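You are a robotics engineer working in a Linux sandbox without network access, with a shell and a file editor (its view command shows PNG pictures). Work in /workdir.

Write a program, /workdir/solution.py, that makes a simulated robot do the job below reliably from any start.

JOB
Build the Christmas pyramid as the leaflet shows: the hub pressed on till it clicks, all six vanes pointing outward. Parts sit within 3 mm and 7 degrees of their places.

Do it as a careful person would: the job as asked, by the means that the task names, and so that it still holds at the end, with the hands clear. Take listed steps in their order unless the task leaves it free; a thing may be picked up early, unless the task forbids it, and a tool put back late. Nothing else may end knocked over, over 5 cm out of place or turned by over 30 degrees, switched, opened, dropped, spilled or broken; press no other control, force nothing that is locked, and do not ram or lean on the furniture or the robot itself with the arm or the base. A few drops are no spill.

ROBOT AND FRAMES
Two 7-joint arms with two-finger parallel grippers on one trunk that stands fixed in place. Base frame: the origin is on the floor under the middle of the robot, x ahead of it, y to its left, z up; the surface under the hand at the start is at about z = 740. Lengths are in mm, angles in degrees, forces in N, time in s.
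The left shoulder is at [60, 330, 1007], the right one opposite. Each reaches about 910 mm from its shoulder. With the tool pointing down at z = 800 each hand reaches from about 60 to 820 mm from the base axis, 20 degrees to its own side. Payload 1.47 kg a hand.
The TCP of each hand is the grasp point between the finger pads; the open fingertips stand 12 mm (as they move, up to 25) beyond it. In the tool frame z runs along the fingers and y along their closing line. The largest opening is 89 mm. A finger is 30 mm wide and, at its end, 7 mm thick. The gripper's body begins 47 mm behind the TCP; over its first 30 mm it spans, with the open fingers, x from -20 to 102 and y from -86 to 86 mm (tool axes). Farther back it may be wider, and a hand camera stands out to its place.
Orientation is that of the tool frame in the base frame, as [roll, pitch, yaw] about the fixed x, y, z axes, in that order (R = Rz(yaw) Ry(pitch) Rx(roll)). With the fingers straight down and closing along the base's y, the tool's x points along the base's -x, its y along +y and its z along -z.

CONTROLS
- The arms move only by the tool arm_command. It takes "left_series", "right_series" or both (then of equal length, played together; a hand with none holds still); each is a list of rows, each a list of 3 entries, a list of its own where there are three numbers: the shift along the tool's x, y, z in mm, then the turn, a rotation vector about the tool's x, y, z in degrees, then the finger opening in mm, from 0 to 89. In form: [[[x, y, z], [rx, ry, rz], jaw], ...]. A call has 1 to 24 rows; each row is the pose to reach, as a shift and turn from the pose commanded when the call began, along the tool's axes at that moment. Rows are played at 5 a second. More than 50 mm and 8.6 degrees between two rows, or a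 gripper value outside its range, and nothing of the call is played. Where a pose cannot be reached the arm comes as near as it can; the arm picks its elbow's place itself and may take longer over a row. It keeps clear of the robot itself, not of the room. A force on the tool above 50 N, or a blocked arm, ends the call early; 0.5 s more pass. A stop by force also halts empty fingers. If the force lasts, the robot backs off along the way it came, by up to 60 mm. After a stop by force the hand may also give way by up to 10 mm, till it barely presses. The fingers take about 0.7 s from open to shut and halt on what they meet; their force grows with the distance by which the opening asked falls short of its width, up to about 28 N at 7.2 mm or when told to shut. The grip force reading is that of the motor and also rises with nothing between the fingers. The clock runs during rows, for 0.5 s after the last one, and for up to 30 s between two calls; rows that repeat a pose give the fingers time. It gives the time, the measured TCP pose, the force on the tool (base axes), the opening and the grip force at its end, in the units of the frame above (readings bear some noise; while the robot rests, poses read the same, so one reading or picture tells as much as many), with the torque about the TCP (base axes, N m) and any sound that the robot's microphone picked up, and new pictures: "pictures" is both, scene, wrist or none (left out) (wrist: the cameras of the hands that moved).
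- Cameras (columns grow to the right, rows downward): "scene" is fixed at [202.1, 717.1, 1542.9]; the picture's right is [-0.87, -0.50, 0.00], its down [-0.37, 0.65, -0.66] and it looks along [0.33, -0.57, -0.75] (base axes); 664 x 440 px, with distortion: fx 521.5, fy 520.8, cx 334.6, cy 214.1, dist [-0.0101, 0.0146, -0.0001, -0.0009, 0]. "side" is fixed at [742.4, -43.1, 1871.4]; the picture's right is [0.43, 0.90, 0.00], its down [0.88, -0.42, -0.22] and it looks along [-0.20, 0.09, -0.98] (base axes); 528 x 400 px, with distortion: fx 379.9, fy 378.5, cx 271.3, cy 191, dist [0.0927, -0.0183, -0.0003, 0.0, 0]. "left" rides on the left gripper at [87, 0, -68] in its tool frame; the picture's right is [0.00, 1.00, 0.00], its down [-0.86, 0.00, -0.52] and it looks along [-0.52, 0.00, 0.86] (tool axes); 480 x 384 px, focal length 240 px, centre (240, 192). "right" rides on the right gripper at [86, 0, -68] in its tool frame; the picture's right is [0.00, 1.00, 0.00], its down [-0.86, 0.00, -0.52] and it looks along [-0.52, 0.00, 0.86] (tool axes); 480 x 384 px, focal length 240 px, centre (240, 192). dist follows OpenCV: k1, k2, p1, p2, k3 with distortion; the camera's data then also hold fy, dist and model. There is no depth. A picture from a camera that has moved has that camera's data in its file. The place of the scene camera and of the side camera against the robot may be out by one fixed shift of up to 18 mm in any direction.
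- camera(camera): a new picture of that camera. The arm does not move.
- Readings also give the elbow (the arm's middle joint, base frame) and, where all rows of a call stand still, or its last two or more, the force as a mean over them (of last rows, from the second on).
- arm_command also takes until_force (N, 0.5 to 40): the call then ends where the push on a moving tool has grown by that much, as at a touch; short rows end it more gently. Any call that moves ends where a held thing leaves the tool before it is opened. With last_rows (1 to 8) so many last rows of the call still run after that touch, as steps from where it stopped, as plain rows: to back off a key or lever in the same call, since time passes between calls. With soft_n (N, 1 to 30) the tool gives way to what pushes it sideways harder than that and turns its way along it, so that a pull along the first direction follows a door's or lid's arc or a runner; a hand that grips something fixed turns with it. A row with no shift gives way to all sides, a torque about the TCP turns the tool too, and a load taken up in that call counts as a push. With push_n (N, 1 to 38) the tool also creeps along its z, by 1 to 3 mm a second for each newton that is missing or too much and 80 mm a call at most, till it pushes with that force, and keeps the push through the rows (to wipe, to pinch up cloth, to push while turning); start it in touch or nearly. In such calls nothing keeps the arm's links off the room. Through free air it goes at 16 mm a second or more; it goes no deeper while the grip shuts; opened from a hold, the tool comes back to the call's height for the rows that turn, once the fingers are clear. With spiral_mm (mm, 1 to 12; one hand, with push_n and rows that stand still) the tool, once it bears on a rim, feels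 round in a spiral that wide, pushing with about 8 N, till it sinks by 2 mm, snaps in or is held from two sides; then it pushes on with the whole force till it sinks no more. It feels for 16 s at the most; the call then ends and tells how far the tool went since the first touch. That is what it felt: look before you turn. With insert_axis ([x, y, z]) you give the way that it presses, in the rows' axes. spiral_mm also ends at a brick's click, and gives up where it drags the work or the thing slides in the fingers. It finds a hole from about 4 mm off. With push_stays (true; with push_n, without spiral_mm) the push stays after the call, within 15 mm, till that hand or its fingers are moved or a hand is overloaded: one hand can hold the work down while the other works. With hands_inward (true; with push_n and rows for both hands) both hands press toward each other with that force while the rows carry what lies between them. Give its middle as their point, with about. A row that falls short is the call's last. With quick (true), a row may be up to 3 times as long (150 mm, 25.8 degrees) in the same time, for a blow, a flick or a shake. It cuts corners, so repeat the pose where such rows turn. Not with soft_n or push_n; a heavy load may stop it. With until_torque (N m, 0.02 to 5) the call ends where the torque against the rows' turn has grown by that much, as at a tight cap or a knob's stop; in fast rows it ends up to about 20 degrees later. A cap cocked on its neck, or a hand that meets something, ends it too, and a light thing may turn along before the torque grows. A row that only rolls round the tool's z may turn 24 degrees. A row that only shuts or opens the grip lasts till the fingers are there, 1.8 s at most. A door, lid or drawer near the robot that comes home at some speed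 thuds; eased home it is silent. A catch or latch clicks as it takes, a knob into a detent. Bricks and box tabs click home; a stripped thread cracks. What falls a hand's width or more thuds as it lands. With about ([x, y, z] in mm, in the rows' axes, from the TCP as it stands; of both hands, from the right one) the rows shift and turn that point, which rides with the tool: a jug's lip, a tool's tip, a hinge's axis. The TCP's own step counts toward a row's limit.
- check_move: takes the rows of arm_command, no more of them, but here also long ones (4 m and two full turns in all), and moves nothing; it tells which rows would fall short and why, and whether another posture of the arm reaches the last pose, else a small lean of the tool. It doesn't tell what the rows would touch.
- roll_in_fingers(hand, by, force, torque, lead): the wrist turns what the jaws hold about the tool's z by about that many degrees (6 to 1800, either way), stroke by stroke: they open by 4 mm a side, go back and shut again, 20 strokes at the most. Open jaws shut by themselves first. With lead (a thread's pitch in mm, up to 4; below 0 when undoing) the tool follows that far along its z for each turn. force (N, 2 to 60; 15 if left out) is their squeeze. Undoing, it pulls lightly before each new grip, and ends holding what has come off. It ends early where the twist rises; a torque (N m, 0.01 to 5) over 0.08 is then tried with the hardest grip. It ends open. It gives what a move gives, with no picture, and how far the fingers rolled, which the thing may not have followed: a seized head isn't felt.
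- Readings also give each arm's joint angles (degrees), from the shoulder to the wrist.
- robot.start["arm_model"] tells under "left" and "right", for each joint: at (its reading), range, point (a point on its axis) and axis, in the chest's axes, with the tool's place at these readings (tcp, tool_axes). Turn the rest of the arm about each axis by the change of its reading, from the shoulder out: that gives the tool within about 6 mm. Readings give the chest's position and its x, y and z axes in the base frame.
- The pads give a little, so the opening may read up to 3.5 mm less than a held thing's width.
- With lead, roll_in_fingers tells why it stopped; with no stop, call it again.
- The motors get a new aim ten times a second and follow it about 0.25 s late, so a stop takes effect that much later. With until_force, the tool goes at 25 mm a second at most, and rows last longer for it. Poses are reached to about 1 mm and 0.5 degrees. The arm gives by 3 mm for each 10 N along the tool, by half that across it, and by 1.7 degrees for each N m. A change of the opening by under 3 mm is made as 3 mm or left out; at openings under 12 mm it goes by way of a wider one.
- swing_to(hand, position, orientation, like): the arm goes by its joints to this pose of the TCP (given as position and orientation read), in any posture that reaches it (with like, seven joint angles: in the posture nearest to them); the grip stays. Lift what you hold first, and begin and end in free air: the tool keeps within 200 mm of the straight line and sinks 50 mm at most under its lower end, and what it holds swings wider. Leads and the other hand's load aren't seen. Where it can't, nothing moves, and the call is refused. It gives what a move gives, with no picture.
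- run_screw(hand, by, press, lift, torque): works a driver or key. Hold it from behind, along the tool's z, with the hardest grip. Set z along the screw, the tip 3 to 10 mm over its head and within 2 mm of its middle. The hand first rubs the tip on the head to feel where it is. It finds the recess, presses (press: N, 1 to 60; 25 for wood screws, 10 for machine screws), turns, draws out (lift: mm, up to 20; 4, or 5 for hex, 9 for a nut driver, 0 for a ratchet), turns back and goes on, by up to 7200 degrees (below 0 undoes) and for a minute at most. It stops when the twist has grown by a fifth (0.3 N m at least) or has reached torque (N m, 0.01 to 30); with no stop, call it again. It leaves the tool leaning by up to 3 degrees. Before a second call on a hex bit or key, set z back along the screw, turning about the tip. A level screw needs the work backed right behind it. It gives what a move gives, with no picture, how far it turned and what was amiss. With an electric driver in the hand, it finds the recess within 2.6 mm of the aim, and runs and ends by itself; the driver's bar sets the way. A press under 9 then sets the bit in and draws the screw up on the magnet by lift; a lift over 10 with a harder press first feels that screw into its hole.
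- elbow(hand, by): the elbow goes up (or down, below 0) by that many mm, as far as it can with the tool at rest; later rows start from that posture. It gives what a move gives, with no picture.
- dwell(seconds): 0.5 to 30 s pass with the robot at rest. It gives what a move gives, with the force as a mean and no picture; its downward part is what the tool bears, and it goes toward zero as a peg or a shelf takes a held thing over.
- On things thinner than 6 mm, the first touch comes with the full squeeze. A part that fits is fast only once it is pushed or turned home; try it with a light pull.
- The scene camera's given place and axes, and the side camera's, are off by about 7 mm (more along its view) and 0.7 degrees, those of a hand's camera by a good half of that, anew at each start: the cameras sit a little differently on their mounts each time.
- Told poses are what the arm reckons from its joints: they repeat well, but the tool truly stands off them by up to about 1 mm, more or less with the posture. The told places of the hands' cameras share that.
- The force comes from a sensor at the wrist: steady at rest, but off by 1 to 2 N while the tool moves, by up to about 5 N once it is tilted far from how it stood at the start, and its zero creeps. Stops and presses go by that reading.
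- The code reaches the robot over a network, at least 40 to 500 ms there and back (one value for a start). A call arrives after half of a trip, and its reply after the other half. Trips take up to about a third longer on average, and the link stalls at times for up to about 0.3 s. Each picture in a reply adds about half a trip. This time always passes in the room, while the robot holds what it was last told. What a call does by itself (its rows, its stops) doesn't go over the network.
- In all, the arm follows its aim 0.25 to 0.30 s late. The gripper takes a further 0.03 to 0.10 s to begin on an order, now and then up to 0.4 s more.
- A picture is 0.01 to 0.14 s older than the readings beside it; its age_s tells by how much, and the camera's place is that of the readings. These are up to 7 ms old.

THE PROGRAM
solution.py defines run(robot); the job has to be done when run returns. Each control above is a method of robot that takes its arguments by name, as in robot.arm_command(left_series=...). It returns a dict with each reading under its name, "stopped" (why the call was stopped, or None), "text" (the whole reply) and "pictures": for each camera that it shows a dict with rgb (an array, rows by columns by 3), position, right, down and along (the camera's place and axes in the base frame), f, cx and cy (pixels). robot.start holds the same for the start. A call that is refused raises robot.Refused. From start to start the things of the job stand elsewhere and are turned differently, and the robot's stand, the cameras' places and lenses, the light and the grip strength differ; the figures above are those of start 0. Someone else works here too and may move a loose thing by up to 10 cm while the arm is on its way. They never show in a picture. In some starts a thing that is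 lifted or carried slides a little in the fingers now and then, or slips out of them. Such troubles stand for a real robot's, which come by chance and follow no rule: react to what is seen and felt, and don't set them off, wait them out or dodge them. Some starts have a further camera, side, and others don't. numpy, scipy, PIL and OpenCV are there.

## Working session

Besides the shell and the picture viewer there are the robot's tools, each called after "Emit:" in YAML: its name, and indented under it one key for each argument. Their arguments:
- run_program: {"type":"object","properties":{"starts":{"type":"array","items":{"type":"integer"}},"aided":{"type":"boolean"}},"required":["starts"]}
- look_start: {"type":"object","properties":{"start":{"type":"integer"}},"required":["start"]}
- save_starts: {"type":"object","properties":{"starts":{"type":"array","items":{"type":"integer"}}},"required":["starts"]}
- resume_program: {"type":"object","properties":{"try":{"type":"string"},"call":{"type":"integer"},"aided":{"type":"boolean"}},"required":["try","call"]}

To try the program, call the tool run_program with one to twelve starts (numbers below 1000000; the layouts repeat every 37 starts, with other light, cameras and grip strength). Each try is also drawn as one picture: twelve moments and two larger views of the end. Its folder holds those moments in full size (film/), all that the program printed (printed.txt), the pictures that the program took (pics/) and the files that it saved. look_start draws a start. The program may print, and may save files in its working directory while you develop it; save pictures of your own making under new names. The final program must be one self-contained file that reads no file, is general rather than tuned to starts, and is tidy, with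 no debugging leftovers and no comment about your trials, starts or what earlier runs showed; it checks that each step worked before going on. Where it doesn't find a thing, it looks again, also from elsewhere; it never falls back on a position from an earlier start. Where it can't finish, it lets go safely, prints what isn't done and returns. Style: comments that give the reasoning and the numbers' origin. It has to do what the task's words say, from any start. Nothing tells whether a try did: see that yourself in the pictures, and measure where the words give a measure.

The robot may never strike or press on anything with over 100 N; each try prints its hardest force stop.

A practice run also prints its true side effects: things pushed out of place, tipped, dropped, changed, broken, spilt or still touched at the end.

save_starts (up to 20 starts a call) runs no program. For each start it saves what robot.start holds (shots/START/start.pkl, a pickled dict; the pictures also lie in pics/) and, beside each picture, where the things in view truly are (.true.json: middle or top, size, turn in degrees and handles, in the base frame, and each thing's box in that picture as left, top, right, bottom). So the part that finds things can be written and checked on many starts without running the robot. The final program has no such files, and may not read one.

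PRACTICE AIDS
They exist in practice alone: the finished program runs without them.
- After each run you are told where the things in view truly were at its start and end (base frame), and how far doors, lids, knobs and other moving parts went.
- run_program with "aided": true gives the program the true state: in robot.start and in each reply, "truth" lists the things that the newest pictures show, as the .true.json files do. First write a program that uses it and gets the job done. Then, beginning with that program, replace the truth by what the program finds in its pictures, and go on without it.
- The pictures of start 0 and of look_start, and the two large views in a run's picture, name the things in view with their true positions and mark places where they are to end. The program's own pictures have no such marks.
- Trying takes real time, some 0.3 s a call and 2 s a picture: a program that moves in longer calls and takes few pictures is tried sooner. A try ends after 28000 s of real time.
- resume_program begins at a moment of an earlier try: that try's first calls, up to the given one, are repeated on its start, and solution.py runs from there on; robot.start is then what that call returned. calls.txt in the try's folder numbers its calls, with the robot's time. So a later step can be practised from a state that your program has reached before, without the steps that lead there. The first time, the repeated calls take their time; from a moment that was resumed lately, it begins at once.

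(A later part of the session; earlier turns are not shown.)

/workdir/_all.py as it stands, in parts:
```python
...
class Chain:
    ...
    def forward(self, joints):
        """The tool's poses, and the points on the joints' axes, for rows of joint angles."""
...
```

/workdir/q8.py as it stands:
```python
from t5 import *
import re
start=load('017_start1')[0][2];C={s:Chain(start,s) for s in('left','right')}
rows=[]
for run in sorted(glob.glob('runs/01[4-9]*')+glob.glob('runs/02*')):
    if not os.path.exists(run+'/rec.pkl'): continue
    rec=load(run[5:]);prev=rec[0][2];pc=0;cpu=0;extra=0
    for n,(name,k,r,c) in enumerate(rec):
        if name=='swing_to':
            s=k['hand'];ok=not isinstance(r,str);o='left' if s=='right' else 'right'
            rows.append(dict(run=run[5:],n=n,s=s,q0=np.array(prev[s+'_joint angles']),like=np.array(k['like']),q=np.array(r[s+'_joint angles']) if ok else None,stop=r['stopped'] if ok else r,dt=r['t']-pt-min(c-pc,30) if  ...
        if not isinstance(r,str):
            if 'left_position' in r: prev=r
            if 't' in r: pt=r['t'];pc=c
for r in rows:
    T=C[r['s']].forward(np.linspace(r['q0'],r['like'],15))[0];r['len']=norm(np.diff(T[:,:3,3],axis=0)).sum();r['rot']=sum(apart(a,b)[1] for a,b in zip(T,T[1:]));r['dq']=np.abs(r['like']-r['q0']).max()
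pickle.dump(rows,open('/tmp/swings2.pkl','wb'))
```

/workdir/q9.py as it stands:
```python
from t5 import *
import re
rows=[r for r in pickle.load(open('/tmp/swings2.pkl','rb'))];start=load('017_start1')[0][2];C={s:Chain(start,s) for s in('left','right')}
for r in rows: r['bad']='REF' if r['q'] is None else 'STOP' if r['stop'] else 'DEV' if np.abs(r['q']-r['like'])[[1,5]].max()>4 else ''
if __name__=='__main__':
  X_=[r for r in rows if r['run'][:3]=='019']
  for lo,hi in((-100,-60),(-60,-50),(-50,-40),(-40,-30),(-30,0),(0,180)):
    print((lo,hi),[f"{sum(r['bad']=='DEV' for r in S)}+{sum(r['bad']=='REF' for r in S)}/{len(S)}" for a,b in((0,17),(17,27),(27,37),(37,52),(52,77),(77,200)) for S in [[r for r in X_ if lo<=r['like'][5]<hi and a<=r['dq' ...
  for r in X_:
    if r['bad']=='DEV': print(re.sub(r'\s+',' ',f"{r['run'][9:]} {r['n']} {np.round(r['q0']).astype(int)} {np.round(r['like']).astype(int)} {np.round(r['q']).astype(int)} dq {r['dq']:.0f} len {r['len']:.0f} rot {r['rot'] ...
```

```bash
cd /workdir && export OMP_NUM_THREADS=1 OPENBLAS_NUM_THREADS=1; python q8.py; python - <<'E'
from q9 import *
X_=[r for r in rows if r['run'][:3]=='020'];print(len(X_),sum(r['like'][5]<-30 for r in X_),sum(r['like'][5]<-50 for r in X_),sum(r['bad']=='REF' for r in X_))
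for r in X_:
    if r['bad']:
        c=C[r['s']];T,p=c.forward(np.linspace(r['q0'],r['like'],5))
        print(re.sub(r'\s+',' ',f"{r['bad']} {r['run'][9:]} {r['n']} {np.round(r['q0']).astype(int)} {np.round(r['like']).astype(int)} {r['q'] is not None and np.round(r['q']-r['like']).astype(int)} dq {r['dq']:.0f} tcp {T[0,2,3]:.0f} {T[-1,2,3]:.0f} w {p[0,5,2]:.0f} {p[-1,5,2]:.0f} el {p[0,3,2]:.0f} {p[-1,3,2]:.0f} tz {T[-1,2,2]:.2f}"))
E
```

```text
2805 2354 1217 0
DEV 1 8 [120 -49 -63 130 42 -44 -56] [123 -48 -66 119 55 -47 -58] [-6 8 -1 2 -2 7 10] dq 13 tcp 1217 1221 w 1218 1258 el 1218 1220 tz -0.13
DEV 1 71 [ 71 32 -52 122 -16 -55 93] [ 77 40 -64 115 -14 -50 112] [ 3 6 -8 -1 -2 -2 10] dq 18 tcp 1076 1104 w 1034 1062 el 1238 1216 tz -0.05
DEV 1 96 [-78 -11 93 106 -82 -44 114] [-73 1 93 107 -97 -44 119] [ 1 -5 -4 0 5 -5 -1] dq 15 tcp 1223 1218 w 1270 1276 el 1294 1300 tz -0.27
DEV 1 328 [ 86 7 -71 120 -35 -49 74] [104 1 -91 120 -22 -51 78] [ 1 -4 3 0 2 1 -6] dq 20 tcp 1273 1335 w 1181 1193 el 1296 1300 tz 0.30
DEV 1 498 [-67 -7 55 114 -52 -55 56] [-86 -19 72 117 -46 -54 57] [ 5 4 -2 1 0 3 -4] dq 18 tcp 1349 1312 w 1256 1243 el 1301 1289 tz 0.13
DEV 1 501 [-96 -28 84 120 -39 -51 54] [-101 -33 88 120 -37 -52 56] [-1 -4 -2 -1 -1 -2 5] dq 5 tcp 1235 1198 w 1194 1172 el 1269 1255 tz -0.05
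DEV 1 765 [ -9 27 69 107 57 -33 -96] [ -20 31 87 107 68 -38 -105] [ 1 -5 -4 1 0 3 4] dq 18 tcp 1130 1152 w 1181 1227 el 1260 1258 tz -0.31
DEV 1 907 [-111 -46 97 124 -30 -58 115] [-109 -51 89 128 -27 -59 132] [ 0 4 2 1 1 1 -5] dq 17 tcp 1079 1101 w 1086 1100 el 1205 1190 tz -0.11
DEV 1 908 [-109 -47 91 129 -26 -57 127] [-107 -53 84 133 -23 -59 145] [ 1 5 3 1 2 2 -6] dq 18 tcp 1100 1126 w 1095 1110 el 1205 1188 tz -0.05
DEV 1 943 [-20 59 79 99 -6 -36 150] [-17 59 73 98 -13 -36 160] [ -1 5 7 0 5 1 -12] dq 10 tcp 1190 1161 w 1108 1075 el 1152 1147 tz 0.13
DEV 1 1008 [-71 -33 84 124 -33 -47 64] [-72 -50 78 121 -49 -51 70] [ 1 4 2 1 2 3 -5] dq 17 tcp 1191 1127 w 1167 1182 el 1254 1202 tz -0.24
DEV 1 1050 [-81 -22 64 127 -76 -51 -12] [-89 -37 63 129 -67 -59 -25] [ 4 4 -1 1 -1 4 -2] dq 15 tcp 1133 1154 w 1205 1218 el 1288 1255 tz -0.31
DEV 1 1223 [ 92 38 -79 117 -4 -19 105] [ 96 67 -91 98 5 -9 100] [ -38 -45 71 -9 -119 46 64] dq 29 tcp 1115 1183 w 1121 1139 el 1232 1124 tz 0.03
DEV 1 1390 [ 110 -41 -104 124 -22 -42 147] [ 112 -41 -111 123 -28 -47 155] [-3 -4 5 1 3 2 -8] dq 8 tcp 1162 1145 w 1070 1044 el 1218 1215 tz 0.12
DEV 1 1391 [ 110 -46 -106 124 -24 -46 148] [ 114 -43 -115 123 -32 -51 160] [-3 -4 5 1 2 2 -6] dq 12 tcp 1145 1128 w 1048 1020 el 1202 1207 tz 0.14
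DEV 1 1392 [ 112 -47 -110 124 -30 -49 154] [ 99 -35 -96 124 -23 -51 140] [-1 -4 4 1 2 2 -6] dq 14 tcp 1128 1267 w 1023 1120 el 1194 1244 tz 0.31
DEV 2 153 [-100 -25 89 136 -19 -59 20] [-89 -26 75 141 -24 -60 14] [-3 -5 0 -1 -2 -2 7] dq 14 tcp 1177 1187 w 1101 1114 el 1273 1277 tz 0.06
DEV 2 179 [-89 19 100 128 -30 -47 98] [-104 5 103 125 -39 -54 109] [ 6 5 -3 1 2 3 -6] dq 15 tcp 1298 1297 w 1164 1174 el 1287 1300 tz 0.23
DEV 2 194 [-58 -11 93 136 38 -57 117] [-51 -3 86 133 34 -56 102] [-2 -4 0 1 -1 2 5] dq 15 tcp 1215 1226 w 1103 1122 el 1294 1300 tz 0.14
DEV 2 272 [-77 -15 90 129 -40 -58 51] [-68 -8 89 132 -28 -57 34] [-2 -7 -2 -1 -2 -3 8] dq 17 tcp 1205 1225 w 1142 1128 el 1290 1297 tz 0.13
DEV 2 280 [ 34 -40 -45 123 -33 33 -58] [ 89 -50 -86 123 -73 -9 -110] [ 5 21 -15 -7 -14 -20 28] dq 55 tcp 1235 1170 w 1314 1139 el 1256 1198 tz -0.16
DEV 2 298 [-86 -17 93 127 -49 -57 62] [-79 -3 89 120 -64 -46 59] [-2 -5 -1 -1 1 -4 3] dq 15 tcp 1167 1211 w 1144 1193 el 1286 1300 tz -0.11
DEV 2 447 [122 -58 -64 122 94 -19 -59] [113 -59 -65 126 86 -20 -62] [-3 5 -1 1 -1 5 5] dq 9 tcp 1125 1109 w 1242 1223 el 1183 1176 tz -0.25
DEV 2 456 [ 79 24 -66 122 -22 -39 117] [ 88 31 -82 123 -33 -41 137] [-1 -4 4 1 4 2 -7] dq 20 tcp 1120 1113 w 1105 1123 el 1266 1254 tz -0.21
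DEV 2 457 [ 87 27 -78 124 -29 -40 130] [ 95 34 -92 126 -40 -42 150] [ 1 -5 3 1 4 3 -7] dq 20 tcp 1114 1116 w 1116 1142 el 1263 1251 tz -0.24
DEV 2 563 [-122 38 114 135 -101 -40 -49] [-131 30 123 137 -94 -47 -64] [ 4 4 -2 0 -2 4 0] dq 14 tcp 1212 1214 w 1177 1180 el 1252 1275 tz -0.04
DEV 2 572 [ -55 25 93 136 3 -58 -115] [ -41 30 89 135 20 -59 -125] [ 1 -5 -3 1 -2 1 7] dq 17 tcp 1217 1156 w 1105 1094 el 1274 1261 tz 0.03
DEV 2 573 [ -40 25 86 136 18 -59 -119] [ -27 31 83 134 35 -61 -130] [ 1 -5 -4 1 -1 3 6] dq 17 tcp 1157 1088 w 1087 1078 el 1271 1256 tz -0.16
DEV 2 574 [ -26 26 79 135 34 -58 -124] [ -40 31 89 138 33 -53 -123] [ 0 -4 -2 1 -2 2 5] dq 14 tcp 1088 1076 w 1073 1083 el 1267 1259 tz -0.23
DEV 2 626 [119 -36 -71 138 26 -55 -54] [118 -38 -63 140 40 -55 -55] [-4 4 1 1 -2 2 6] dq 14 tcp 1194 1182 w 1142 1165 el 1255 1252 tz -0.07
DEV 2 726 [ 99 -20 -98 127 -43 -54 54] [ 116 -23 -111 123 -43 -55 69] [-3 -4 5 1 1 2 -5] dq 17 tcp 1266 1250 w 1129 1113 el 1279 1269 tz 0.27
DEV 2 727 [ 113 -27 -105 124 -42 -52 64] [ 127 -28 -118 120 -42 -53 78] [-4 -4 6 1 1 2 -5] dq 14 tcp 1250 1220 w 1110 1088 el 1261 1253 tz 0.24
DEV 2 728 [ 123 -32 -112 120 -42 -51 72] [ 136 -32 -123 117 -42 -52 84] [-4 -4 7 1 0 3 -5] dq 13 tcp 1220 1187 w 1087 1064 el 1244 1239 tz 0.20
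DEV 2 769 [105 27 -89 142 -28 -62 39] [ 98 29 -84 142 -27 -65 57] [-1 -4 3 1 1 1 -4] dq 18 tcp 1094 1082 w 1066 1051 el 1267 1261 tz -0.10
DEV 2 770 [ 97 25 -81 143 -26 -64 52] [ 92 27 -77 142 -25 -67 71] [-3 -4 4 0 1 1 -4] dq 19 tcp 1083 1075 w 1046 1035 el 1269 1262 tz -0.08
DEV 2 771 [ 89 23 -73 143 -24 -66 66] [ 86 26 -70 143 -23 -70 85] [-4 -4 6 1 1 1 -5] dq 19 tcp 1075 1071 w 1031 1021 el 1270 1263 tz -0.06
DEV 2 800 [ 96 -29 -52 142 41 -62 -137] [ 109 -47 -57 145 47 -63 -155] [-7 7 2 1 -2 5 8] dq 18 tcp 1225 1164 w 1165 1169 el 1278 1228 tz -0.12
DEV 2 802 [ 95 -43 -52 144 44 -48 -138] [ 78 -38 -45 142 37 -32 -119] [ 8 -5 -2 -2 9 -4 -13] dq 19 tcp 1196 1224 w 1188 1206 el 1244 1260 tz -0.09
DEV 2 1222 [-91 -8 106 111 -61 -57 155] [-80 3 96 116 -50 -55 147] [ 3 6 0 1 0 4 -6] dq 11 tcp 1290 1343 w 1234 1224 el 1295 1300 tz 0.27
DEV 2 1280 [-41 34 88 129 30 -53 -62] [-37 35 88 130 32 -56 -81] [ 0 5 3 -1 1 -2 -5] dq 19 tcp 1127 1114 w 1113 1105 el 1248 1245 tz -0.14
DEV 2 1281 [-37 40 90 130 33 -58 -86] [-34 32 85 132 33 -57 -96] [ 1 -4 -3 1 -1 2 5] dq 9 tcp 1114 1103 w 1111 1093 el 1232 1253 tz -0.15
DEV 2 1283 [ -30 28 81 134 33 -57 -109] [ -26 26 79 135 34 -59 -125] [ 2 -5 -5 1 -2 2 6] dq 16 tcp 1094 1088 w 1081 1073 el 1263 1266 tz -0.16
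DEV 2 1306 [ 83 -10 -60 127 6 -59 19] [ 96 -25 -69 132 20 -61 12] [ 4 -5 -1 0 1 -2 -6] dq 15 tcp 1357 1295 w 1185 1172 el 1300 1281 tz 0.28
DEV 2 1309 [107 -40 -76 140 37 -60 9] [104 -30 -73 140 33 -62 24] [ 4 -6 0 -1 1 -3 -7] dq 14 tcp 1124 1171 w 1120 1125 el 1241 1267 tz -0.01
DEV 2 1341 [ 120 -25 -104 126 -50 -45 80] [ 132 -27 -116 121 -52 -49 95] [-4 -4 6 1 1 3 -5] dq 16 tcp 1209 1202 w 1111 1094 el 1268 1258 tz 0.14
DEV 2 1342 [ 127 -31 -110 122 -51 -46 91] [ 143 -30 -128 116 -53 -53 110] [-5 -4 8 1 0 3 -5] dq 19 tcp 1201 1182 w 1092 1070 el 1248 1245 tz 0.16
DEV 2 1398 [ -92 -42 102 114 -28 -60 -149] [ -97 -41 108 115 -29 -60 -155] [ 2 -7 -7 -1 0 -3 8] dq 6 tcp 1157 1112 w 1118 1088 el 1218 1216 tz -0.07
```

```bash
cd /workdir && ls && wc -l src/*.py && cat mk.sh lg.sh ov.sh ed.py
```

```text
__pycache__
_all.py
a.py
a2.py
cal.py
cal2.py
calib.pkl
calib2.pkl
calib3.pkl
data.py
dev.py
e1.py
e2.py
e3.py
e4.py
e5.py
ed.py
fake.py
fing.py
kin0.py
lg.sh
lib0.py
mk.sh
mont.py
od.py
ov.sh
pics
q1.py
q10.py
q11.py
q12.py
q13.py
q2.py
q3.py
q4.py
q5.py
q6.py
q7.py
q8.py
q9.py
raw.py
rec.py
rect.py
redo.py
rp.py
runs
shots
smoke.py
solution.py
src
start0
sw.py
t1.py
t2.py
t3.py
t4.py
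t5.py
t6.py
top.py
tr.py
tune.py
v
worlds
x_meet.py
x_orbit.py
x_survey.py
x_swing.py
    20 src/p0_head.py
   214 src/p1_geometry.py
   121 src/p2_models.py
   301 src/p3_vision.py
   258 src/p3b_search.py
   223 src/p4_arm.py
   304 src/p5_motion.py
   400 src/p6_stock.py
   555 src/p7_plan.py
   693 src/p8_skills.py
  3089 total
#!/bin/bash
# usage: mk.sh [extra.py ...]  -> solution.py with the recorder
cd /workdir; cat src/p*.py "$@" rec.py > solution.py; python -m py_compile solution.py
#!/bin/bash
# lg.sh run from to
awk -v a=${2:-0} -v b=${3:-99999} '$1>=a && $1<=b' /workdir/runs/$1/log.txt | grep -v -E "^[0-9]+ \[" | sed -E 's/stopped in row [0-9]+ \((left|right) hand\): the force on the tool changed.*/touch/' | cut -c1-130
#!/bin/bash
# overview of a run: steps and mishaps
for r in "$@"; do echo "== $r"; grep -E "^[0-9]+ (spindle|fir|post|bar|candle|hub|vane) t=|MISHAP|SLID|lower to|lay_down|seated merit" runs/$r/log.txt | sed -E 's/^([0-9]+) (spindle|fir|post|bar|candle|hub|vane) t=.*(=>).*/\1:\2=>/; s/^([0-9]+) (spindle|fir|post|bar|candle|hub|vane) t=.*/\1:\2/; s/.*lower to.*/./; s/.*SLID.*/S/; s/.*seated merit ([0-9.]+).*/(\1)/; s/^([0-9]+) MISHAP (the )?/\1![/; s/(\![^|]*)$/\1]/; s/.*lay_down.*/LAY/' | tr '\n' ' ' | sed -E 's/\. /./g' | cut -c1-${W:-700}; echo; done
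def sub(f,*pairs):
    f='/workdir/src/'+f if '/' not in f else f
    s=open(f).read()
    for a,b in pairs:
        assert s.count(a)==1,(f,a,s.count(a))
        s=s.replace(a,b)
    open(f,'w').write(s)
def span(f,a,b,new):
    """replaces from the start of a to the start of b (or the end)"""
    f='/workdir/src/'+f;s=open(f).read();assert s.count(a)==1,(a,s.count(a));i=s.index(a);j=s.index(b,i+1) if b else len(s)
    open(f,'w').write(s[:i]+new+s[j:])
```

```bash
cd /workdir && cat src/p8_skills.py
```

```text
# ---------------------------------------------------------------------------------------------
# Picking up, handing over, putting in
# ---------------------------------------------------------------------------------------------

TOUCH = 4.0  # a push of this much is a touch; the sensor errs by up to 2 N while the tool moves
# Where else to try a hole than where it is seen. The parts' chamfers catch it from about 1.2 mm off.
HOPS = [0 * Z] * 2 + [1.4 * heading(a) for a in (0, 180, 90, 270)] + [2.4 * heading(a) for a in (45, 225, 135, 315)]


def off_square(eyes, target, other_eye):
    """Rates eyes by how nearly they look at the target from the same side as another, or from across."""
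    return sum(1.5 * (unit((eyes - target) * axes) @ unit((other_eye - target) * axes)) ** 2 for axes in (1, X + Y))


class Picker(Planner):
    """The moves that take a part into the fingers, each with the looks that go with it."""

    def lose(self, part, why):
        self.forget(part)
        raise Mishap(f'the {part.kind} {why}')

    def check_neighbours(self, views, place):
        self.review(views, square_round(place, 180), sure=False)
        if self.last_seen is not None:
            raise Mishap('something is no longer where it was')

    def check_supports(self, things, bodies):
        """Doubts a built thing whose outline is in view but does not lie on edges."""
        for thing, body in zip(things, bodies):
            if body.support < 0.3 and body.length > 120:
                self.last_seen = thing.middle
                raise Mishap(f'the {thing.kind} is not where it was')

    def confirm(self, part, view):
        """Measures a loose part in a new view. Its older views count too, as long as they agree."""
        screens = screens_of(self.things, part)
        fresh = max((fit([view], [self.body_of(part)], screens, reaches, spacing=3)[0] for reaches in (FINE, COARSE)), key=merit)
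        log('  confirm', part.kind, 'merit %.2f' % merit(fresh), 'moved %.1f' % differ(part.kind, fresh.at, part.at))
        # Before a ground of its own colour a part shows few edges; they will do if they are where they were.
        unmoved, others = differ(part.kind, fresh.at, part.at) < 2.5, [thing for thing in self.things if thing is not part]
        if not (unmoved and merit(fresh) > 0.7 or self.shows(part.kind, fresh, [view], others, 0.2 if unmoved else 0.35)):
            self.forget(part)
            if part.kind == 'spindle':
                # If it has tipped, there is no time for a search.
                self.find_creeping([view], np.clip(square_round(part.middle, 200), *self.table))
                self.last_seen = self.last_seen if self.missing('spindle') else None
            raise Mishap(f'the {part.kind} is not where it was')
        agree = differ(part.kind, fresh.at, part.at) < 7
        part.views = [view] + part.views[:4] * int(agree)
        bodies = [fit(part.views, [self.body_of(Thing(part.kind, at))], screens, FINE, slack=0.6, spacing=3)[0]
                  for at in [fresh.at] + look_alikes(part.kind, fresh.at) * (not part.close)]
        # A look-alike has to be clearly better than the pose that earlier views have chosen.
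        body = max(bodies, key=lambda body: merit(body) + 0.03 * (body is bodies[0]))
        log('   ', np.round([merit(b) for b in bodies], 2), 'unsure %.2f' % body.unsure(part.shape.middle), np.round(apply(body.at, part.shape.middle), 1), 'tilt %.1f' % angle(body.at[:3, 2], Z))
        part.at = body.at

    def follow(self, part, arm, lead):
        """Measures a creeping spindle in two pictures, and takes the pose that it will have `lead` seconds later."""
        def fitted(view, at):
            return fit([view], [Body(part.shape, at, (6, 6, 6, 4, 4, 5))], screens_of(self.things, part), COARSE)[0]

        way, views, times = heading(azimuth(part.at[:3, 2])), [], []
        arm.settle()
        for pause in (0.5, 2.0):
            times.append(self.robot.dwell(seconds=pause)['t'])
            views.append(self.snap(arm))
        guesses = [pose(far * way) @ part.at for far in range(-36, 40 if part.close else 170, 12)]
        first = max((fitted(views[0], at) for at in guesses), key=merit)
        second = fitted(views[1], first.at)
        speed = (second.at - first.at)[:3, 3] @ way / (times[1] - times[0])
        log('  follow %.2f %.2f speed %.2f' % (merit(first), merit(second), speed), np.round(second.at[:3, 3], 1), np.round(apart(part.at, second.at), 1), 't', times[1])
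        if merit(second) < 0.5:
            self.lose(part, 'is not where it was')
        part.at = pose(np.clip(speed, 0, 2.5) * lead * way) @ second.at

    def waylay(self, hold):
        """As get_ready, for a creeping spindle: the plan is made for where it will be when the hand is there."""
        arm, part, end = hold.arm, hold.part, hold.end
        if not part.close:
            self.fly_high()
            eyes = eyes_round(part.middle, (260, 320, 380), (45, 65, 85))
            self.look_or_clear(arm, eyes, part.middle, norm(eyes - end.ready[:3, 3]) / 100)
            self.keep_over = None
            self.follow(part, arm, lead=20)
            part.close = True
            return False
        self.travel(arm, end.postures[1], end.ready)
        self.follow(part, arm, lead=7)
        distance, degrees = apart(part.at, end.at)
        return distance < 30 and degrees < 20 and self.obstacles(part).hand_gap(part.at @ hold.grasp, hold.grip.opening) > -1

    def get_ready(self, hold):
        """Brings the open hand before the part and measures it. Tells whether the plan still fits."""
        arm, part, end = hold.arm, hold.part, hold.end
        part.at = planned = end.at @ inv(hold.roll)
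        if arm.jaw != hold.grip.opening:
            arm.set_jaw(hold.grip.opening)
        self.make_room(arm, end.postures)
        if part.creeps:
            return self.waylay(hold)
        if not part.close:
            eyes = eyes_round(part.middle, (130 + part.shape.radius,), (45, 65, 85))
            costs = 0.7 * off_square(eyes, part.middle, (end.ready @ arm.mount.at)[:3, 3])
            view = self.look_from(arm, eyes, part.middle, costs, sights=apply(part.at, part.shape.centres),
                                  hand_side=-0.7 * end.tool[:3, 0])
            if view:
                self.confirm(part, view)
                self.check_neighbours([view], part.middle)
        if differ(part.kind, part.at, planned) < 6:
            self.travel(arm, end.postures[1], end.ready)
            self.confirm(part, self.snap(arm))
        part.close = True
        return (differ(part.kind, part.at, planned) < 6 and apart(part.at, planned)[1] < 20
                and self.obstacles(part).hand_gap(part.at @ hold.roll @ hold.grasp, hold.grip.opening) > -1)

    @staticmethod
    def reach_in(arm, tool, way_out):
        """Brings the open fingers round a part, slowly for the last 5 mm. Tells whether they got there."""
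        start = arm.at
        arm.move(pose(max((start - tool)[:3, 3] @ way_out - 5, 20) * way_out) @ tool)
        arm.move(pose(5 * way_out) @ tool, step=5, until_force=TOUCH + 2)
        if not arm.stopped:
            arm.move(tool, step=1.2, until_force=TOUCH)
        short = apart(arm.at, tool)[0]
        log('  reach_in short %.1f' % short, np.round(arm.force, 1))
        if short > 2.5:
            arm.move(start)
        elif arm.stopped:
            arm.shift(0.6 * way_out)
        return short <= 2.5

    @staticmethod
    def pinch(arm, grip):
        """Shuts the fingers. Tells whether they halt at the part's width, less what the pads give."""
        arm.set_jaw(0)
        log('  pinch width %.1f of %.1f' % (arm.width, grip.width), np.round(arm.force, 1))
        return max(grip.width - 3.5, 0.35 * grip.width) < arm.width < grip.width + 2.5

    @staticmethod
    def take(hold, part):
        """Notes the part as held. The fingers have drawn it into their middle plane."""
        arm = hold.arm
        in_hand = inv(arm.at) @ part.at @ hold.roll
        in_hand = pose(-apply(in_hand, hold.grip.patch.mean(0))[1] * Y) @ in_hand
        arm.held, arm.in_hand, arm.gripped, arm.hold = part, in_hand, in_hand, hold
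        part.at, part.seat, part.square = arm.at @ in_hand, None, False

    def pick_up(self, hold):
        arm, part, end = hold.arm, hold.part, hold.end
        part.close, part.views = False, []
        if not self.reach_in(arm, part.at @ hold.roll @ hold.grasp, end.way_out):
            raise Mishap(f'the fingers met something on their way to the {part.kind}')
        if not self.pinch(arm, hold.grip):
            self.let_go(arm, hold.grip.opening, end.way_out)
            raise Mishap(f'the fingers missed the {part.kind}')
        self.take(hold, part)
        arm.shift(20 * Z, step=4)
        arm.shift((end.rise - 20) * Z)
        self.check_held(arm)

    @staticmethod
    def let_go(arm, opening, way_out):
        arm.held = None
        arm.set_jaw(opening)
        arm.shift(BACK * way_out, step=8)

    @staticmethod
    def held_body(arm, slid=False):
        """A held part is as it was gripped, unless it has slid; that it does in the plane of the pads."""
        body = Body(arm.held.shape, arm.at @ arm.gripped, (3, 0.7, 3, 1.5, 7, 1.5) if slid else (0.6, 0.4, 0.6, 0.7, 0.9, 0.7),
                    inv(arm.gripped) @ pose((fingertip(arm.width) - 10) * Z))
        body.at = arm.held.at.copy()
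        body.shape_in = lambda view: None if view.earlier else body.shape
        return body

    def check_fingers(self, arm):
        if arm.emptied:
            part, arm.held = arm.held, None
            self.lose(part, 'has slipped out of the fingers')

    def measure(self, views, things, reaches, arm=None, doubt=1.0):
        """Measures built things together, and with them the part that an arm holds. Returns the bodies."""
        def attempt(held, reaches, doubt):
            return fit(views, [self.body_of(thing, doubt) for thing in things] + held, screens, reaches, slack, spacing=3)

        def held(slid=False):
            return [self.held_body(arm, slid)] if arm else []

        screens = screens_of(self.things, *things, arm and arm.held)
        slack = [0.3 if view.mount is views[0].mount else 1.0 for view in views]
        bodies = attempt(held(), reaches, doubt)
        if min(map(merit, bodies[:len(things)]), default=1) < 0.65:
            # A touch may have tipped a support as far as the play in its hole lets it.
            bodies = max(bodies, attempt(held(), WIDE, 2.0), key=lambda found: sum(map(merit, found)) + 0.05 * (found is bodies))
        if arm and merit(bodies[-1]) < 0.7:
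            # That the part has slid is believed only if it makes a clearly better fit.
            slid = attempt(held(slid=True), COARSE, 1.5)
            if merit(slid[-1]) < 0.55:
                slid = max(slid, attempt([self.seek_in_fingers(arm, views)], FINE, 1.5), key=lambda found: merit(found[-1]))
            if merit(slid[-1]) > max(merit(bodies[-1]) + 0.17, 0.5):
                log('  SLID %.2f -> %.2f' % (merit(bodies[-1]), merit(slid[-1])), np.round(slid[-1].strayed(), 1))
                bodies, arm.gripped = slid, inv(arm.at) @ slid[-1].at
        for thing, body in zip(things, bodies):
            if merit(body) > 0.35:
                self.update(thing, body.at)
        if arm and merit(bodies[-1]) > 0.35:
            arm.held.at, arm.in_hand = bodies[-1].at, inv(arm.at) @ bodies[-1].at
        return bodies

    def seek_in_fingers(self, arm, views):
        """The best fit of the held part from many guesses of how it has slid and turned."""
        bodies = []
        for step in itertools.product((-6, 0, 6), (0,), (0, 7), (0,), (-30, -14, 0, 14, 30), (0,)):
            body = self.held_body(arm, slid=True)
            body.nudge(np.array(step))
            body.guess = body.at
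            bodies += fit(views, [body], screens_of(self.things, arm.held), (12, 7, 3, 2), slack=1.0, spacing=5)
        return max(bodies, key=merit)

    def check_held(self, arm, views=None):
        self.check_fingers(arm)
        body = self.measure(views or [self.snap(arm)], [], FINE, arm)[0]
        log('  held merit %.2f' % merit(body), np.round(body.strayed(), 1), 'width %.1f' % arm.width)

    def hand_over(self, giver, place, meeting):
        """The taker measures the part in the giver's fingers and grips it; only then does the giver let go."""
        taker, part, grip = place.arm, giver.held, giver.hold.grip
        self.make_room(giver, meeting.postures[0])
        self.travel(giver, meeting.postures[0][0], meeting.tools[0][0])
        if taker.jaw != place.grip.opening:
            taker.set_jaw(place.grip.opening)
        self.travel(taker, meeting.postures[1][1], meeting.tools[1][1], others_yield=False)
        self.check_held(giver, [self.snap(giver), self.snap(taker)])
        if not self.hands_fit(giver.at, grip, part.at @ meeting.grasp, place.grip, 1.2):
            raise Mishap(f'the {part.kind} has slid, and the hands no longer fit round it')
        taker.move(part.at @ meeting.grasp @ pose(-40 * Z))
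        # Now the part is measured as the taker reckons, which is not quite as the giver does.
        body = fit([self.snap(taker), self.snap(giver)], [Body(part.shape, part.at, (3, 3, 3, 1.5, 1.5, 1.5))],
                   screens_of(self.things, part), COARSE, slack=1.2)[0]
        log('  taker sees %.2f' % merit(body), np.round(body.strayed(), 1))
        tool = body.at @ meeting.grasp
        taken = merit(body) > 0.35 and self.reach_in(taker, tool, -tool[:3, 2]) and self.pinch(taker, place.grip)
        leaver, opening = (giver, grip.release) if taken else (taker, place.grip.opening)
        if taken:
            giver.held, part.at = None, body.at
            self.take(place, part)
        if leaver.jaw != opening:
            leaver.set_jaw(opening)
        leaver.move(leaver.at @ pose(-30 * Z), step=6, rest=0)
        leaver.move(leaver.at @ pose((30 - STAND_OFF) * Z))
        if not taken:
            raise Mishap(f'the other hand did not get hold of the {part.kind}')
        self.check_held(taker, [self.snap(taker), self.snap(giver)])

    def lay_down(self, arm):
        """Puts the held part on the table, so that it can be taken another way."""
        part, hold = arm.held, self.resting_place(arm)
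        if hold is None:
            raise Mishap(f'there is no room to put the {part.kind} down')
        log('  lay_down at', np.round(hold.end.at[:3, 3]))
        self.make_room(arm, hold.end.postures)
        self.travel(arm, hold.end.postures[2], hold.end.top)
        self.check_held(arm)
        tool = hold.end.at @ inv(arm.in_hand)
        arm.move(pose(6 * Z) @ tool, step=6, until_force=TOUCH)
        if not arm.stopped:
            arm.shift((TABLE - 3 - apply(part.at, part.shape.points)[:, 2].min()) * Z, step=0.8, until_force=TOUCH - 1)
        self.let_go(arm, hold.grip.opening, hold.end.way_out)
        part.stays_free = True

    def nudge(self, part):
< truncated lines 273-379 >
...helper.joints)).min() > 8:
                    arm.move(tools[-1], step=15)
                    view = self.snap(arm)
                    view.earlier, view.screens = True, [*view.screens, (work.part.shape, work.part.at)]
                    work.earlier.append(view)
        if work.earlier:
            arm.move(top, step=15)
        log('  peeks', len(work.earlier))

    def both_views(self, work):
        return [self.snap(work.arm)] + ([self.snap(self.other(work.arm))] if work.watched else [])

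    def check_work(self, work, reaches=FINE, doubt=0.3):
        """Measures the held part together with what it goes into."""
        arm = work.arm
        self.check_fingers(arm)
        bodies = self.measure(self.both_views(work) + work.earlier, work.supports, reaches, arm, doubt)
        log('  work', np.round([merit(b) for b in bodies], 2), 'unsure %.2f %.2f' % (bodies[-1].unsure(0 * Z), max(b.unsure(apply(inv(b.at), self.mouths(work.seat)[0])) for b in bodies[:-1])),
            'slip', np.round(bodies[-1].strayed(), 1), 'h %.1f' % self.height(work))
        if not work.entered:
            self.check_supports(work.supports, bodies)
            distance, degrees = apart(inv(arm.in_hand), work.grasp)
            if distance > 6 or degrees > 7:
                raise Mishap(f'the {work.part.kind} has slid in the fingers')

    def target(self, work, height):
        """The part's pose at a height over its seat. The bar goes by the rod first, and then by the pegs."""
        goal = turned_like(work.part.kind, self.seat_pose(work.seat), work.part.at)
        if work.part.kind == 'bar':
            pegs = np.array([apply(post.at, 150 * Z) for post in self.built('post')])
            middle = apply(self.built('spindle')[0].at, 186 * Z) if height > 30 else pegs.mean(0)
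            goal = turned_like('bar', pose((*middle[:2], goal[2, 3])) @ turn(azimuth(pegs[0] - pegs[1]) * Z), work.part.at)
        return goal @ pose(height * Z)

    def height(self, work):
        return apply(inv(self.seat_pose(work.seat)), work.part.at[:3, 3])[2]

    def line_up(self, work, height, hop=0 * Z):
        goal = self.target(work, height)
        log('  line_up off', np.round(apply(inv(goal), work.part.at[:3, 3]), 1), np.round(rotvec(inv(goal) @ work.part.at), 1))
        work.arm.come_down(pose(hop) @ goal @ inv(work.arm.in_hand))

    def lower(self, work, height, force):
        """Lowers the part by feel, at 5 mm a second, to a height over its seat, and measures it there."""
        work.arm.shift((height - self.height(work)) * self.seat_pose(work.seat)[:3, 2], step=1.0, until_force=force)
        log('  lower to %.1f got %.1f' % (height, self.height(work)), np.round(work.arm.force, 1))
        if work.part.kind != 'bar':
            work.earlier = []  # the posts stand firm, but the rotor tips and turns at a touch
        self.check_work(work)

    def thread(self, work, mouth, floor):
        """Gets the part into the mouth of its hole and on toward the floor, both given as heights over the seat."""
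        arm, foot = work.arm, work.part.at[:3, 3]
        # The pads bear a twist of about 0.2 N m; the bar meets its pegs 74 mm from them.
        lever = POST_X if work.part.kind == 'bar' else norm((apply(arm.at, (fingertip(arm.width) - 10) * Z) - foot)[:2])
        force = float(np.clip(200 / max(lever, 1), TOUCH, 7))
        # One camera tells least about places along its own line of sight, so the first hops go that way.
        sight = turn(azimuth(foot - (arm.at @ arm.mount.at)[:3, 3]) * Z)
        self.line_up(work, mouth + 8)
        self.check_work(work)
        for hop in HOPS:
            self.line_up(work, mouth + 2.5, apply(sight, hop))
            work.rest_force = arm.force
            self.lower(work, floor, force)
            if self.height(work) < mouth - 3.5:
                return
            arm.shift(4 * Z, step=2)
        raise Mishap(f'the {work.part.kind} does not find its hole')

    def press(self, work, floor, force):
        """Gives way sideways, by the arm's 0.15 mm for each N, and then pushes on."""
        work.arm.shift(0.15 * (work.arm.force - work.rest_force) * (1, 1, 0))
        self.lower(work, floor, force)

    @staticmethod
    def press_home(arm, most):
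        """Pushes down by a few newtons at a time until a click is heard, and then takes the push off.

        It gives up after `most` mm. Tells whether it clicked, or has borne more than any click takes.
        """
        start, rest, push = arm.at, arm.force, 0.0
        for _ in range(30):
            log('   push %.1f' % (start - arm.at)[2, 3], np.round(arm.force - rest, 1))
            if arm.clicked or (start - arm.at)[2, 3] > most or push > 33:
                break
            arm.shift(-1.5 * Z, step=0.5)
            push = (arm.force - rest)[2]
        arm.shift(0.3 * max(push, 0) * Z, step=2)  # the arm gives 0.3 mm for each N
        return arm.clicked or push > 33

    def tamp(self, hub):
        """Where the hub has slid in the fingers rather than clicked, the fingertips press on its top."""
        hold = first_possible(self.picks(hub, grips=[KNOB]))
        if hold is None:
            raise Mishap('the top of the hub is out of reach')
        log('tamp', _sh(hold))
        self.close_in(hold, hub)
        hold.arm.clicked = False
        hub.fast = self.press_home(hold.arm, 20)
        hold.arm.shift(BACK * hold.end.way_out, step=8)
        self.check_seated(hub, [self.snap(hold.arm)])

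    def insert(self, work):
        """Brings the held part from over its hole into its seat."""
        kind, mouth = work.part.kind, work.seat.depth
        work.arm.clicked = False
        if kind == 'bar':
            self.thread(work, mouth, 29)
            if self.height(work) > 32:
                self.press(work, 29, 12)
            # The rod now goes where the bar takes it.
            mouth, work.supports = PEG_HEIGHT, [thing for thing in work.supports if thing.kind != 'spindle']
        self.thread(work, mouth, -2)
        work.entered = True
        if kind == 'hub':
            work.part.fast = self.press_home(work.arm, self.height(work) + 2.5)
        for force in (12, 18) * (kind != 'hub'):
            if self.height(work) > 1.5:
                self.press(work, -4, force)

    def put_in(self, hold):
        work = Work(hold, self.supports(hold.end.seat))
        arm, part, end, seat = work.arm, work.part, work.end, work.seat
        helper, planned = self.other(arm), self.seat_pose(seat)
        view = self.post_watch(work)
        if view:
            if seat.host != 'base':
                self.refind_rotor([view])
            bodies = self.measure([view], work.supports, COARSE, doubt=0.6)
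            log('  host', np.round([merit(b) for b in bodies], 2), np.round(bodies[0].strayed(), 1), 'eye', np.round(view.eye - end.at[:3, 3]))
            self.check_supports(work.supports, bodies)
            self.check_neighbours([view], planned[:3, 3])
            if apart(planned, self.seat_pose(seat))[0] > 8:
                return
        stood = helper.at
        self.travel(arm, end.postures[2], end.top)
        if apart(helper.at, stood)[0] > 5 or not view:
            self.post_watch(work)
        self.peek(work)
        arm.move(self.target(work, seat.depth + HOVER + 12) @ inv(arm.in_hand), step=10)
        self.check_work(work, COARSE, 1.0)
        self.insert(work)
        part.seat = seat
        self.let_go(arm, hold.grip.release, end.way_out)
        self.check_seated(part, self.both_views(work))

    def check_seated(self, part, views):
        """Measures a part in its seat; where that leaves a doubt, the hands look from other sides too."""
        seat = part.seat
        for again in (False, True):
            if again:
                views = views + self.look_round(part.middle, 2, (150, 220), (25, 45, 65), apply(part.at, part.shape.centres))
            body = self.measure(views, [*self.supports(seat), part], FINE)[-1]
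            local = inv(turned_like(part.kind, self.seat_pose(seat), part.at)) @ part.at
            log('  seated merit %.2f' % merit(body), np.round(local[:3, 3], 1), np.round(rotvec(local), 1))
            if merit(body) > 0.45 - 0.1 * again and self.sits(part.kind, part.at, seat):
                self.install(part, seat)
                return
        self.lose(part, 'is not in its seat')


# ---------------------------------------------------------------------------------------------
# The job
# ---------------------------------------------------------------------------------------------

PATIENCE = 45  # steps; a part takes two or three of them, and a mishap a few more


class Builder(Fitter):
    """Takes one step at a time, each chosen from how things then stand, so a mishap just leads to other steps."""

    def fetch(self, kind):
        """Picks up a part. Where none can go straight to a seat, one is fetched to be put down elsewhere."""
        parts = self.loose(kind)
        hold = None if parts[0].creeps else self.rescue()
        if hold:
            log('rescue', hold.part.kind, _sh(hold), np.round(hold.part.middle))
        if hold is None:
            stand = self.out_of_reach(parts[0]) and self.better_stand(parts[0])
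            if stand:
                self.drag_base(*stand)
                return
            plan = self.plan([hold for part in parts for hold in self.picks(part)], kind)
            log(kind, 't=%.0f cpu %.0f' % (self.robot.t, _time.process_time()), *([show(plan), np.round(plan.pick.part.middle), 'tilt %.0f' % plan.pick.part.tilt] if plan else ['no plan']))
            hold = plan.pick if plan else self.any_pick(parts)
        if hold is None:
            self.nudge(parts[self.searches % len(parts)])
            return
        self.trying = hold
        if self.get_ready(hold):
            self.pick_up(hold)

    def deliver(self, arm):
        self.check_fingers(arm)
        kind, plan = arm.held.kind, self.plan_from_hand(arm)
        log(' deliver', plan and show(plan))
        if plan is None:
            self.lay_down(arm)
            raise Mishap(f'the {kind} could not be brought to a seat as it was held')
        elif plan.meeting:
            self.trying = plan.place
            self.hand_over(arm, plan.place, plan.meeting)
        else:
            self.trying = plan.place
            self.put_in(plan.place)

    def back_off(self, arm):
        """Takes a hand out of a tight place: upward with a part, or else the roomiest way."""
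        obstacles = self.obstacles()

        def gap(shift):
            tool = pose(shift) @ arm.at
            return min(obstacles.hand_gap(tool, arm.width), obstacles.load_gap(arm.held, tool @ arm.in_hand) if arm.held else ROOMY)

        if gap(0 * Z) < 12:
            ways = [Z] if arm.held else [-arm.at[:3, 2], unit(Z - arm.at[:3, 2]), Z]
            arm.shift(BACK * max(ways, key=lambda way: sum(gap(way * far) for far in (5, 12, 25, BACK))), step=2, until_force=6)
            if arm.stopped and arm.held:
                # The part is caught, and pulling on would drag the work along.
                self.forget(arm.held)
                self.let_go(arm, arm.hold.grip.release, arm.hold.end.way_out)

    def recover(self):
        self.failed += filter(None, [self.trying])
        self.trying = None
        for arm in self.arms:
            if arm.held and arm.emptied:
                self.forget(arm.held)
                arm.held = None
            self.back_off(arm)
            if arm.held and not arm.emptied:
                self.check_held(arm)

    def inspect(self):
        """Looks at the finished pyramid from all round, since a later step may have undone an earlier one."""
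        base = self.built('base')[0]
        views = self.look_round(base.middle + 110 * Z, 4, (270, 340), (15, 30, 45))
        self.refind_base(views)
        self.refind_rotor(views)
        self.review(views, square_round(base.middle, 150), sure=False)
        parts = self.built('candle') + self.built('vane')
        for part, body in zip(parts, self.measure(views, parts, FINE) if views else ()):
            local = inv(turned_like(part.kind, self.seat_pose(part.seat), part.at)) @ part.at
            log('  final', part.kind, '%.2f' % merit(body), np.round(local[:3, 3], 1), np.round(rotvec(local), 1))
            if merit(body) > 0.6 and not self.sits(part.kind, part.at, part.seat):
                self.check_seated(part, views)
        if self.last_seen is not None:
            raise Mishap('something is amiss with the pyramid')

    def step(self):
        """Does the next thing that is due. Tells whether the job is done."""
        holder, kind = next((arm for arm in self.arms if arm.held), None), self.due()
        self.keep_over, self.trying = None, None
        if self.table is None:
            self.first_look()
        elif self.last_seen is not None or self.missing('base') or (kind and not self.loose(kind) and self.missing(kind)):
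            self.search()
            for wanted in filter(None, ('base', self.due())):
                if self.missing(wanted) and not self.loose(wanted):
                    raise Mishap(f'the {wanted} is not to be found')
        elif holder and holder.held.kind == kind:
            self.deliver(holder)
        elif holder:
            self.lay_down(holder)
        elif kind is None:
            self.inspect()
            return True
        elif self.loose(kind):
            self.fetch(kind)
        else:
            self.tamp(self.built('hub')[0])
        return False

    def build(self):
        """Goes on until the job is done, or until many steps in a row have built nothing new."""
        most, idle, trouble = 0, 0, None
        while idle < PATIENCE:
            try:
                if trouble:
                    trouble = None
                    self.recover()
                if self.step():
                    return True
            except (Mishap, self.robot.Refused) as mishap:
                log('MISHAP', mishap)
                trouble = mishap
                print(f'Trying again: {mishap}.')
            count = sum(thing.fast for thing in self.things if thing.seat)
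            if count > most:
                most, idle, self.failed = count, 0, []
            idle += 1
        return False

    def finish(self):
        """Puts down what is still held, and takes the hands away."""
        self.keep_over = None
        for arm in self.arms:
            with suppress(Mishap, self.robot.Refused):
                self.back_off(arm)
                if arm.held:
                    self.lay_down(arm)
        for arm in self.arms:
            with suppress(Mishap, self.robot.Refused):
                self.park(arm)


def run(robot):
    builder = Builder(robot)
    done = builder.build()
    builder.finish()
    log('END', done)
    if done:
        print('The pyramid is built.')
    else:
        print('Not done:', ', '.join(builder.undone()) or 'the last check of the pyramid')
```

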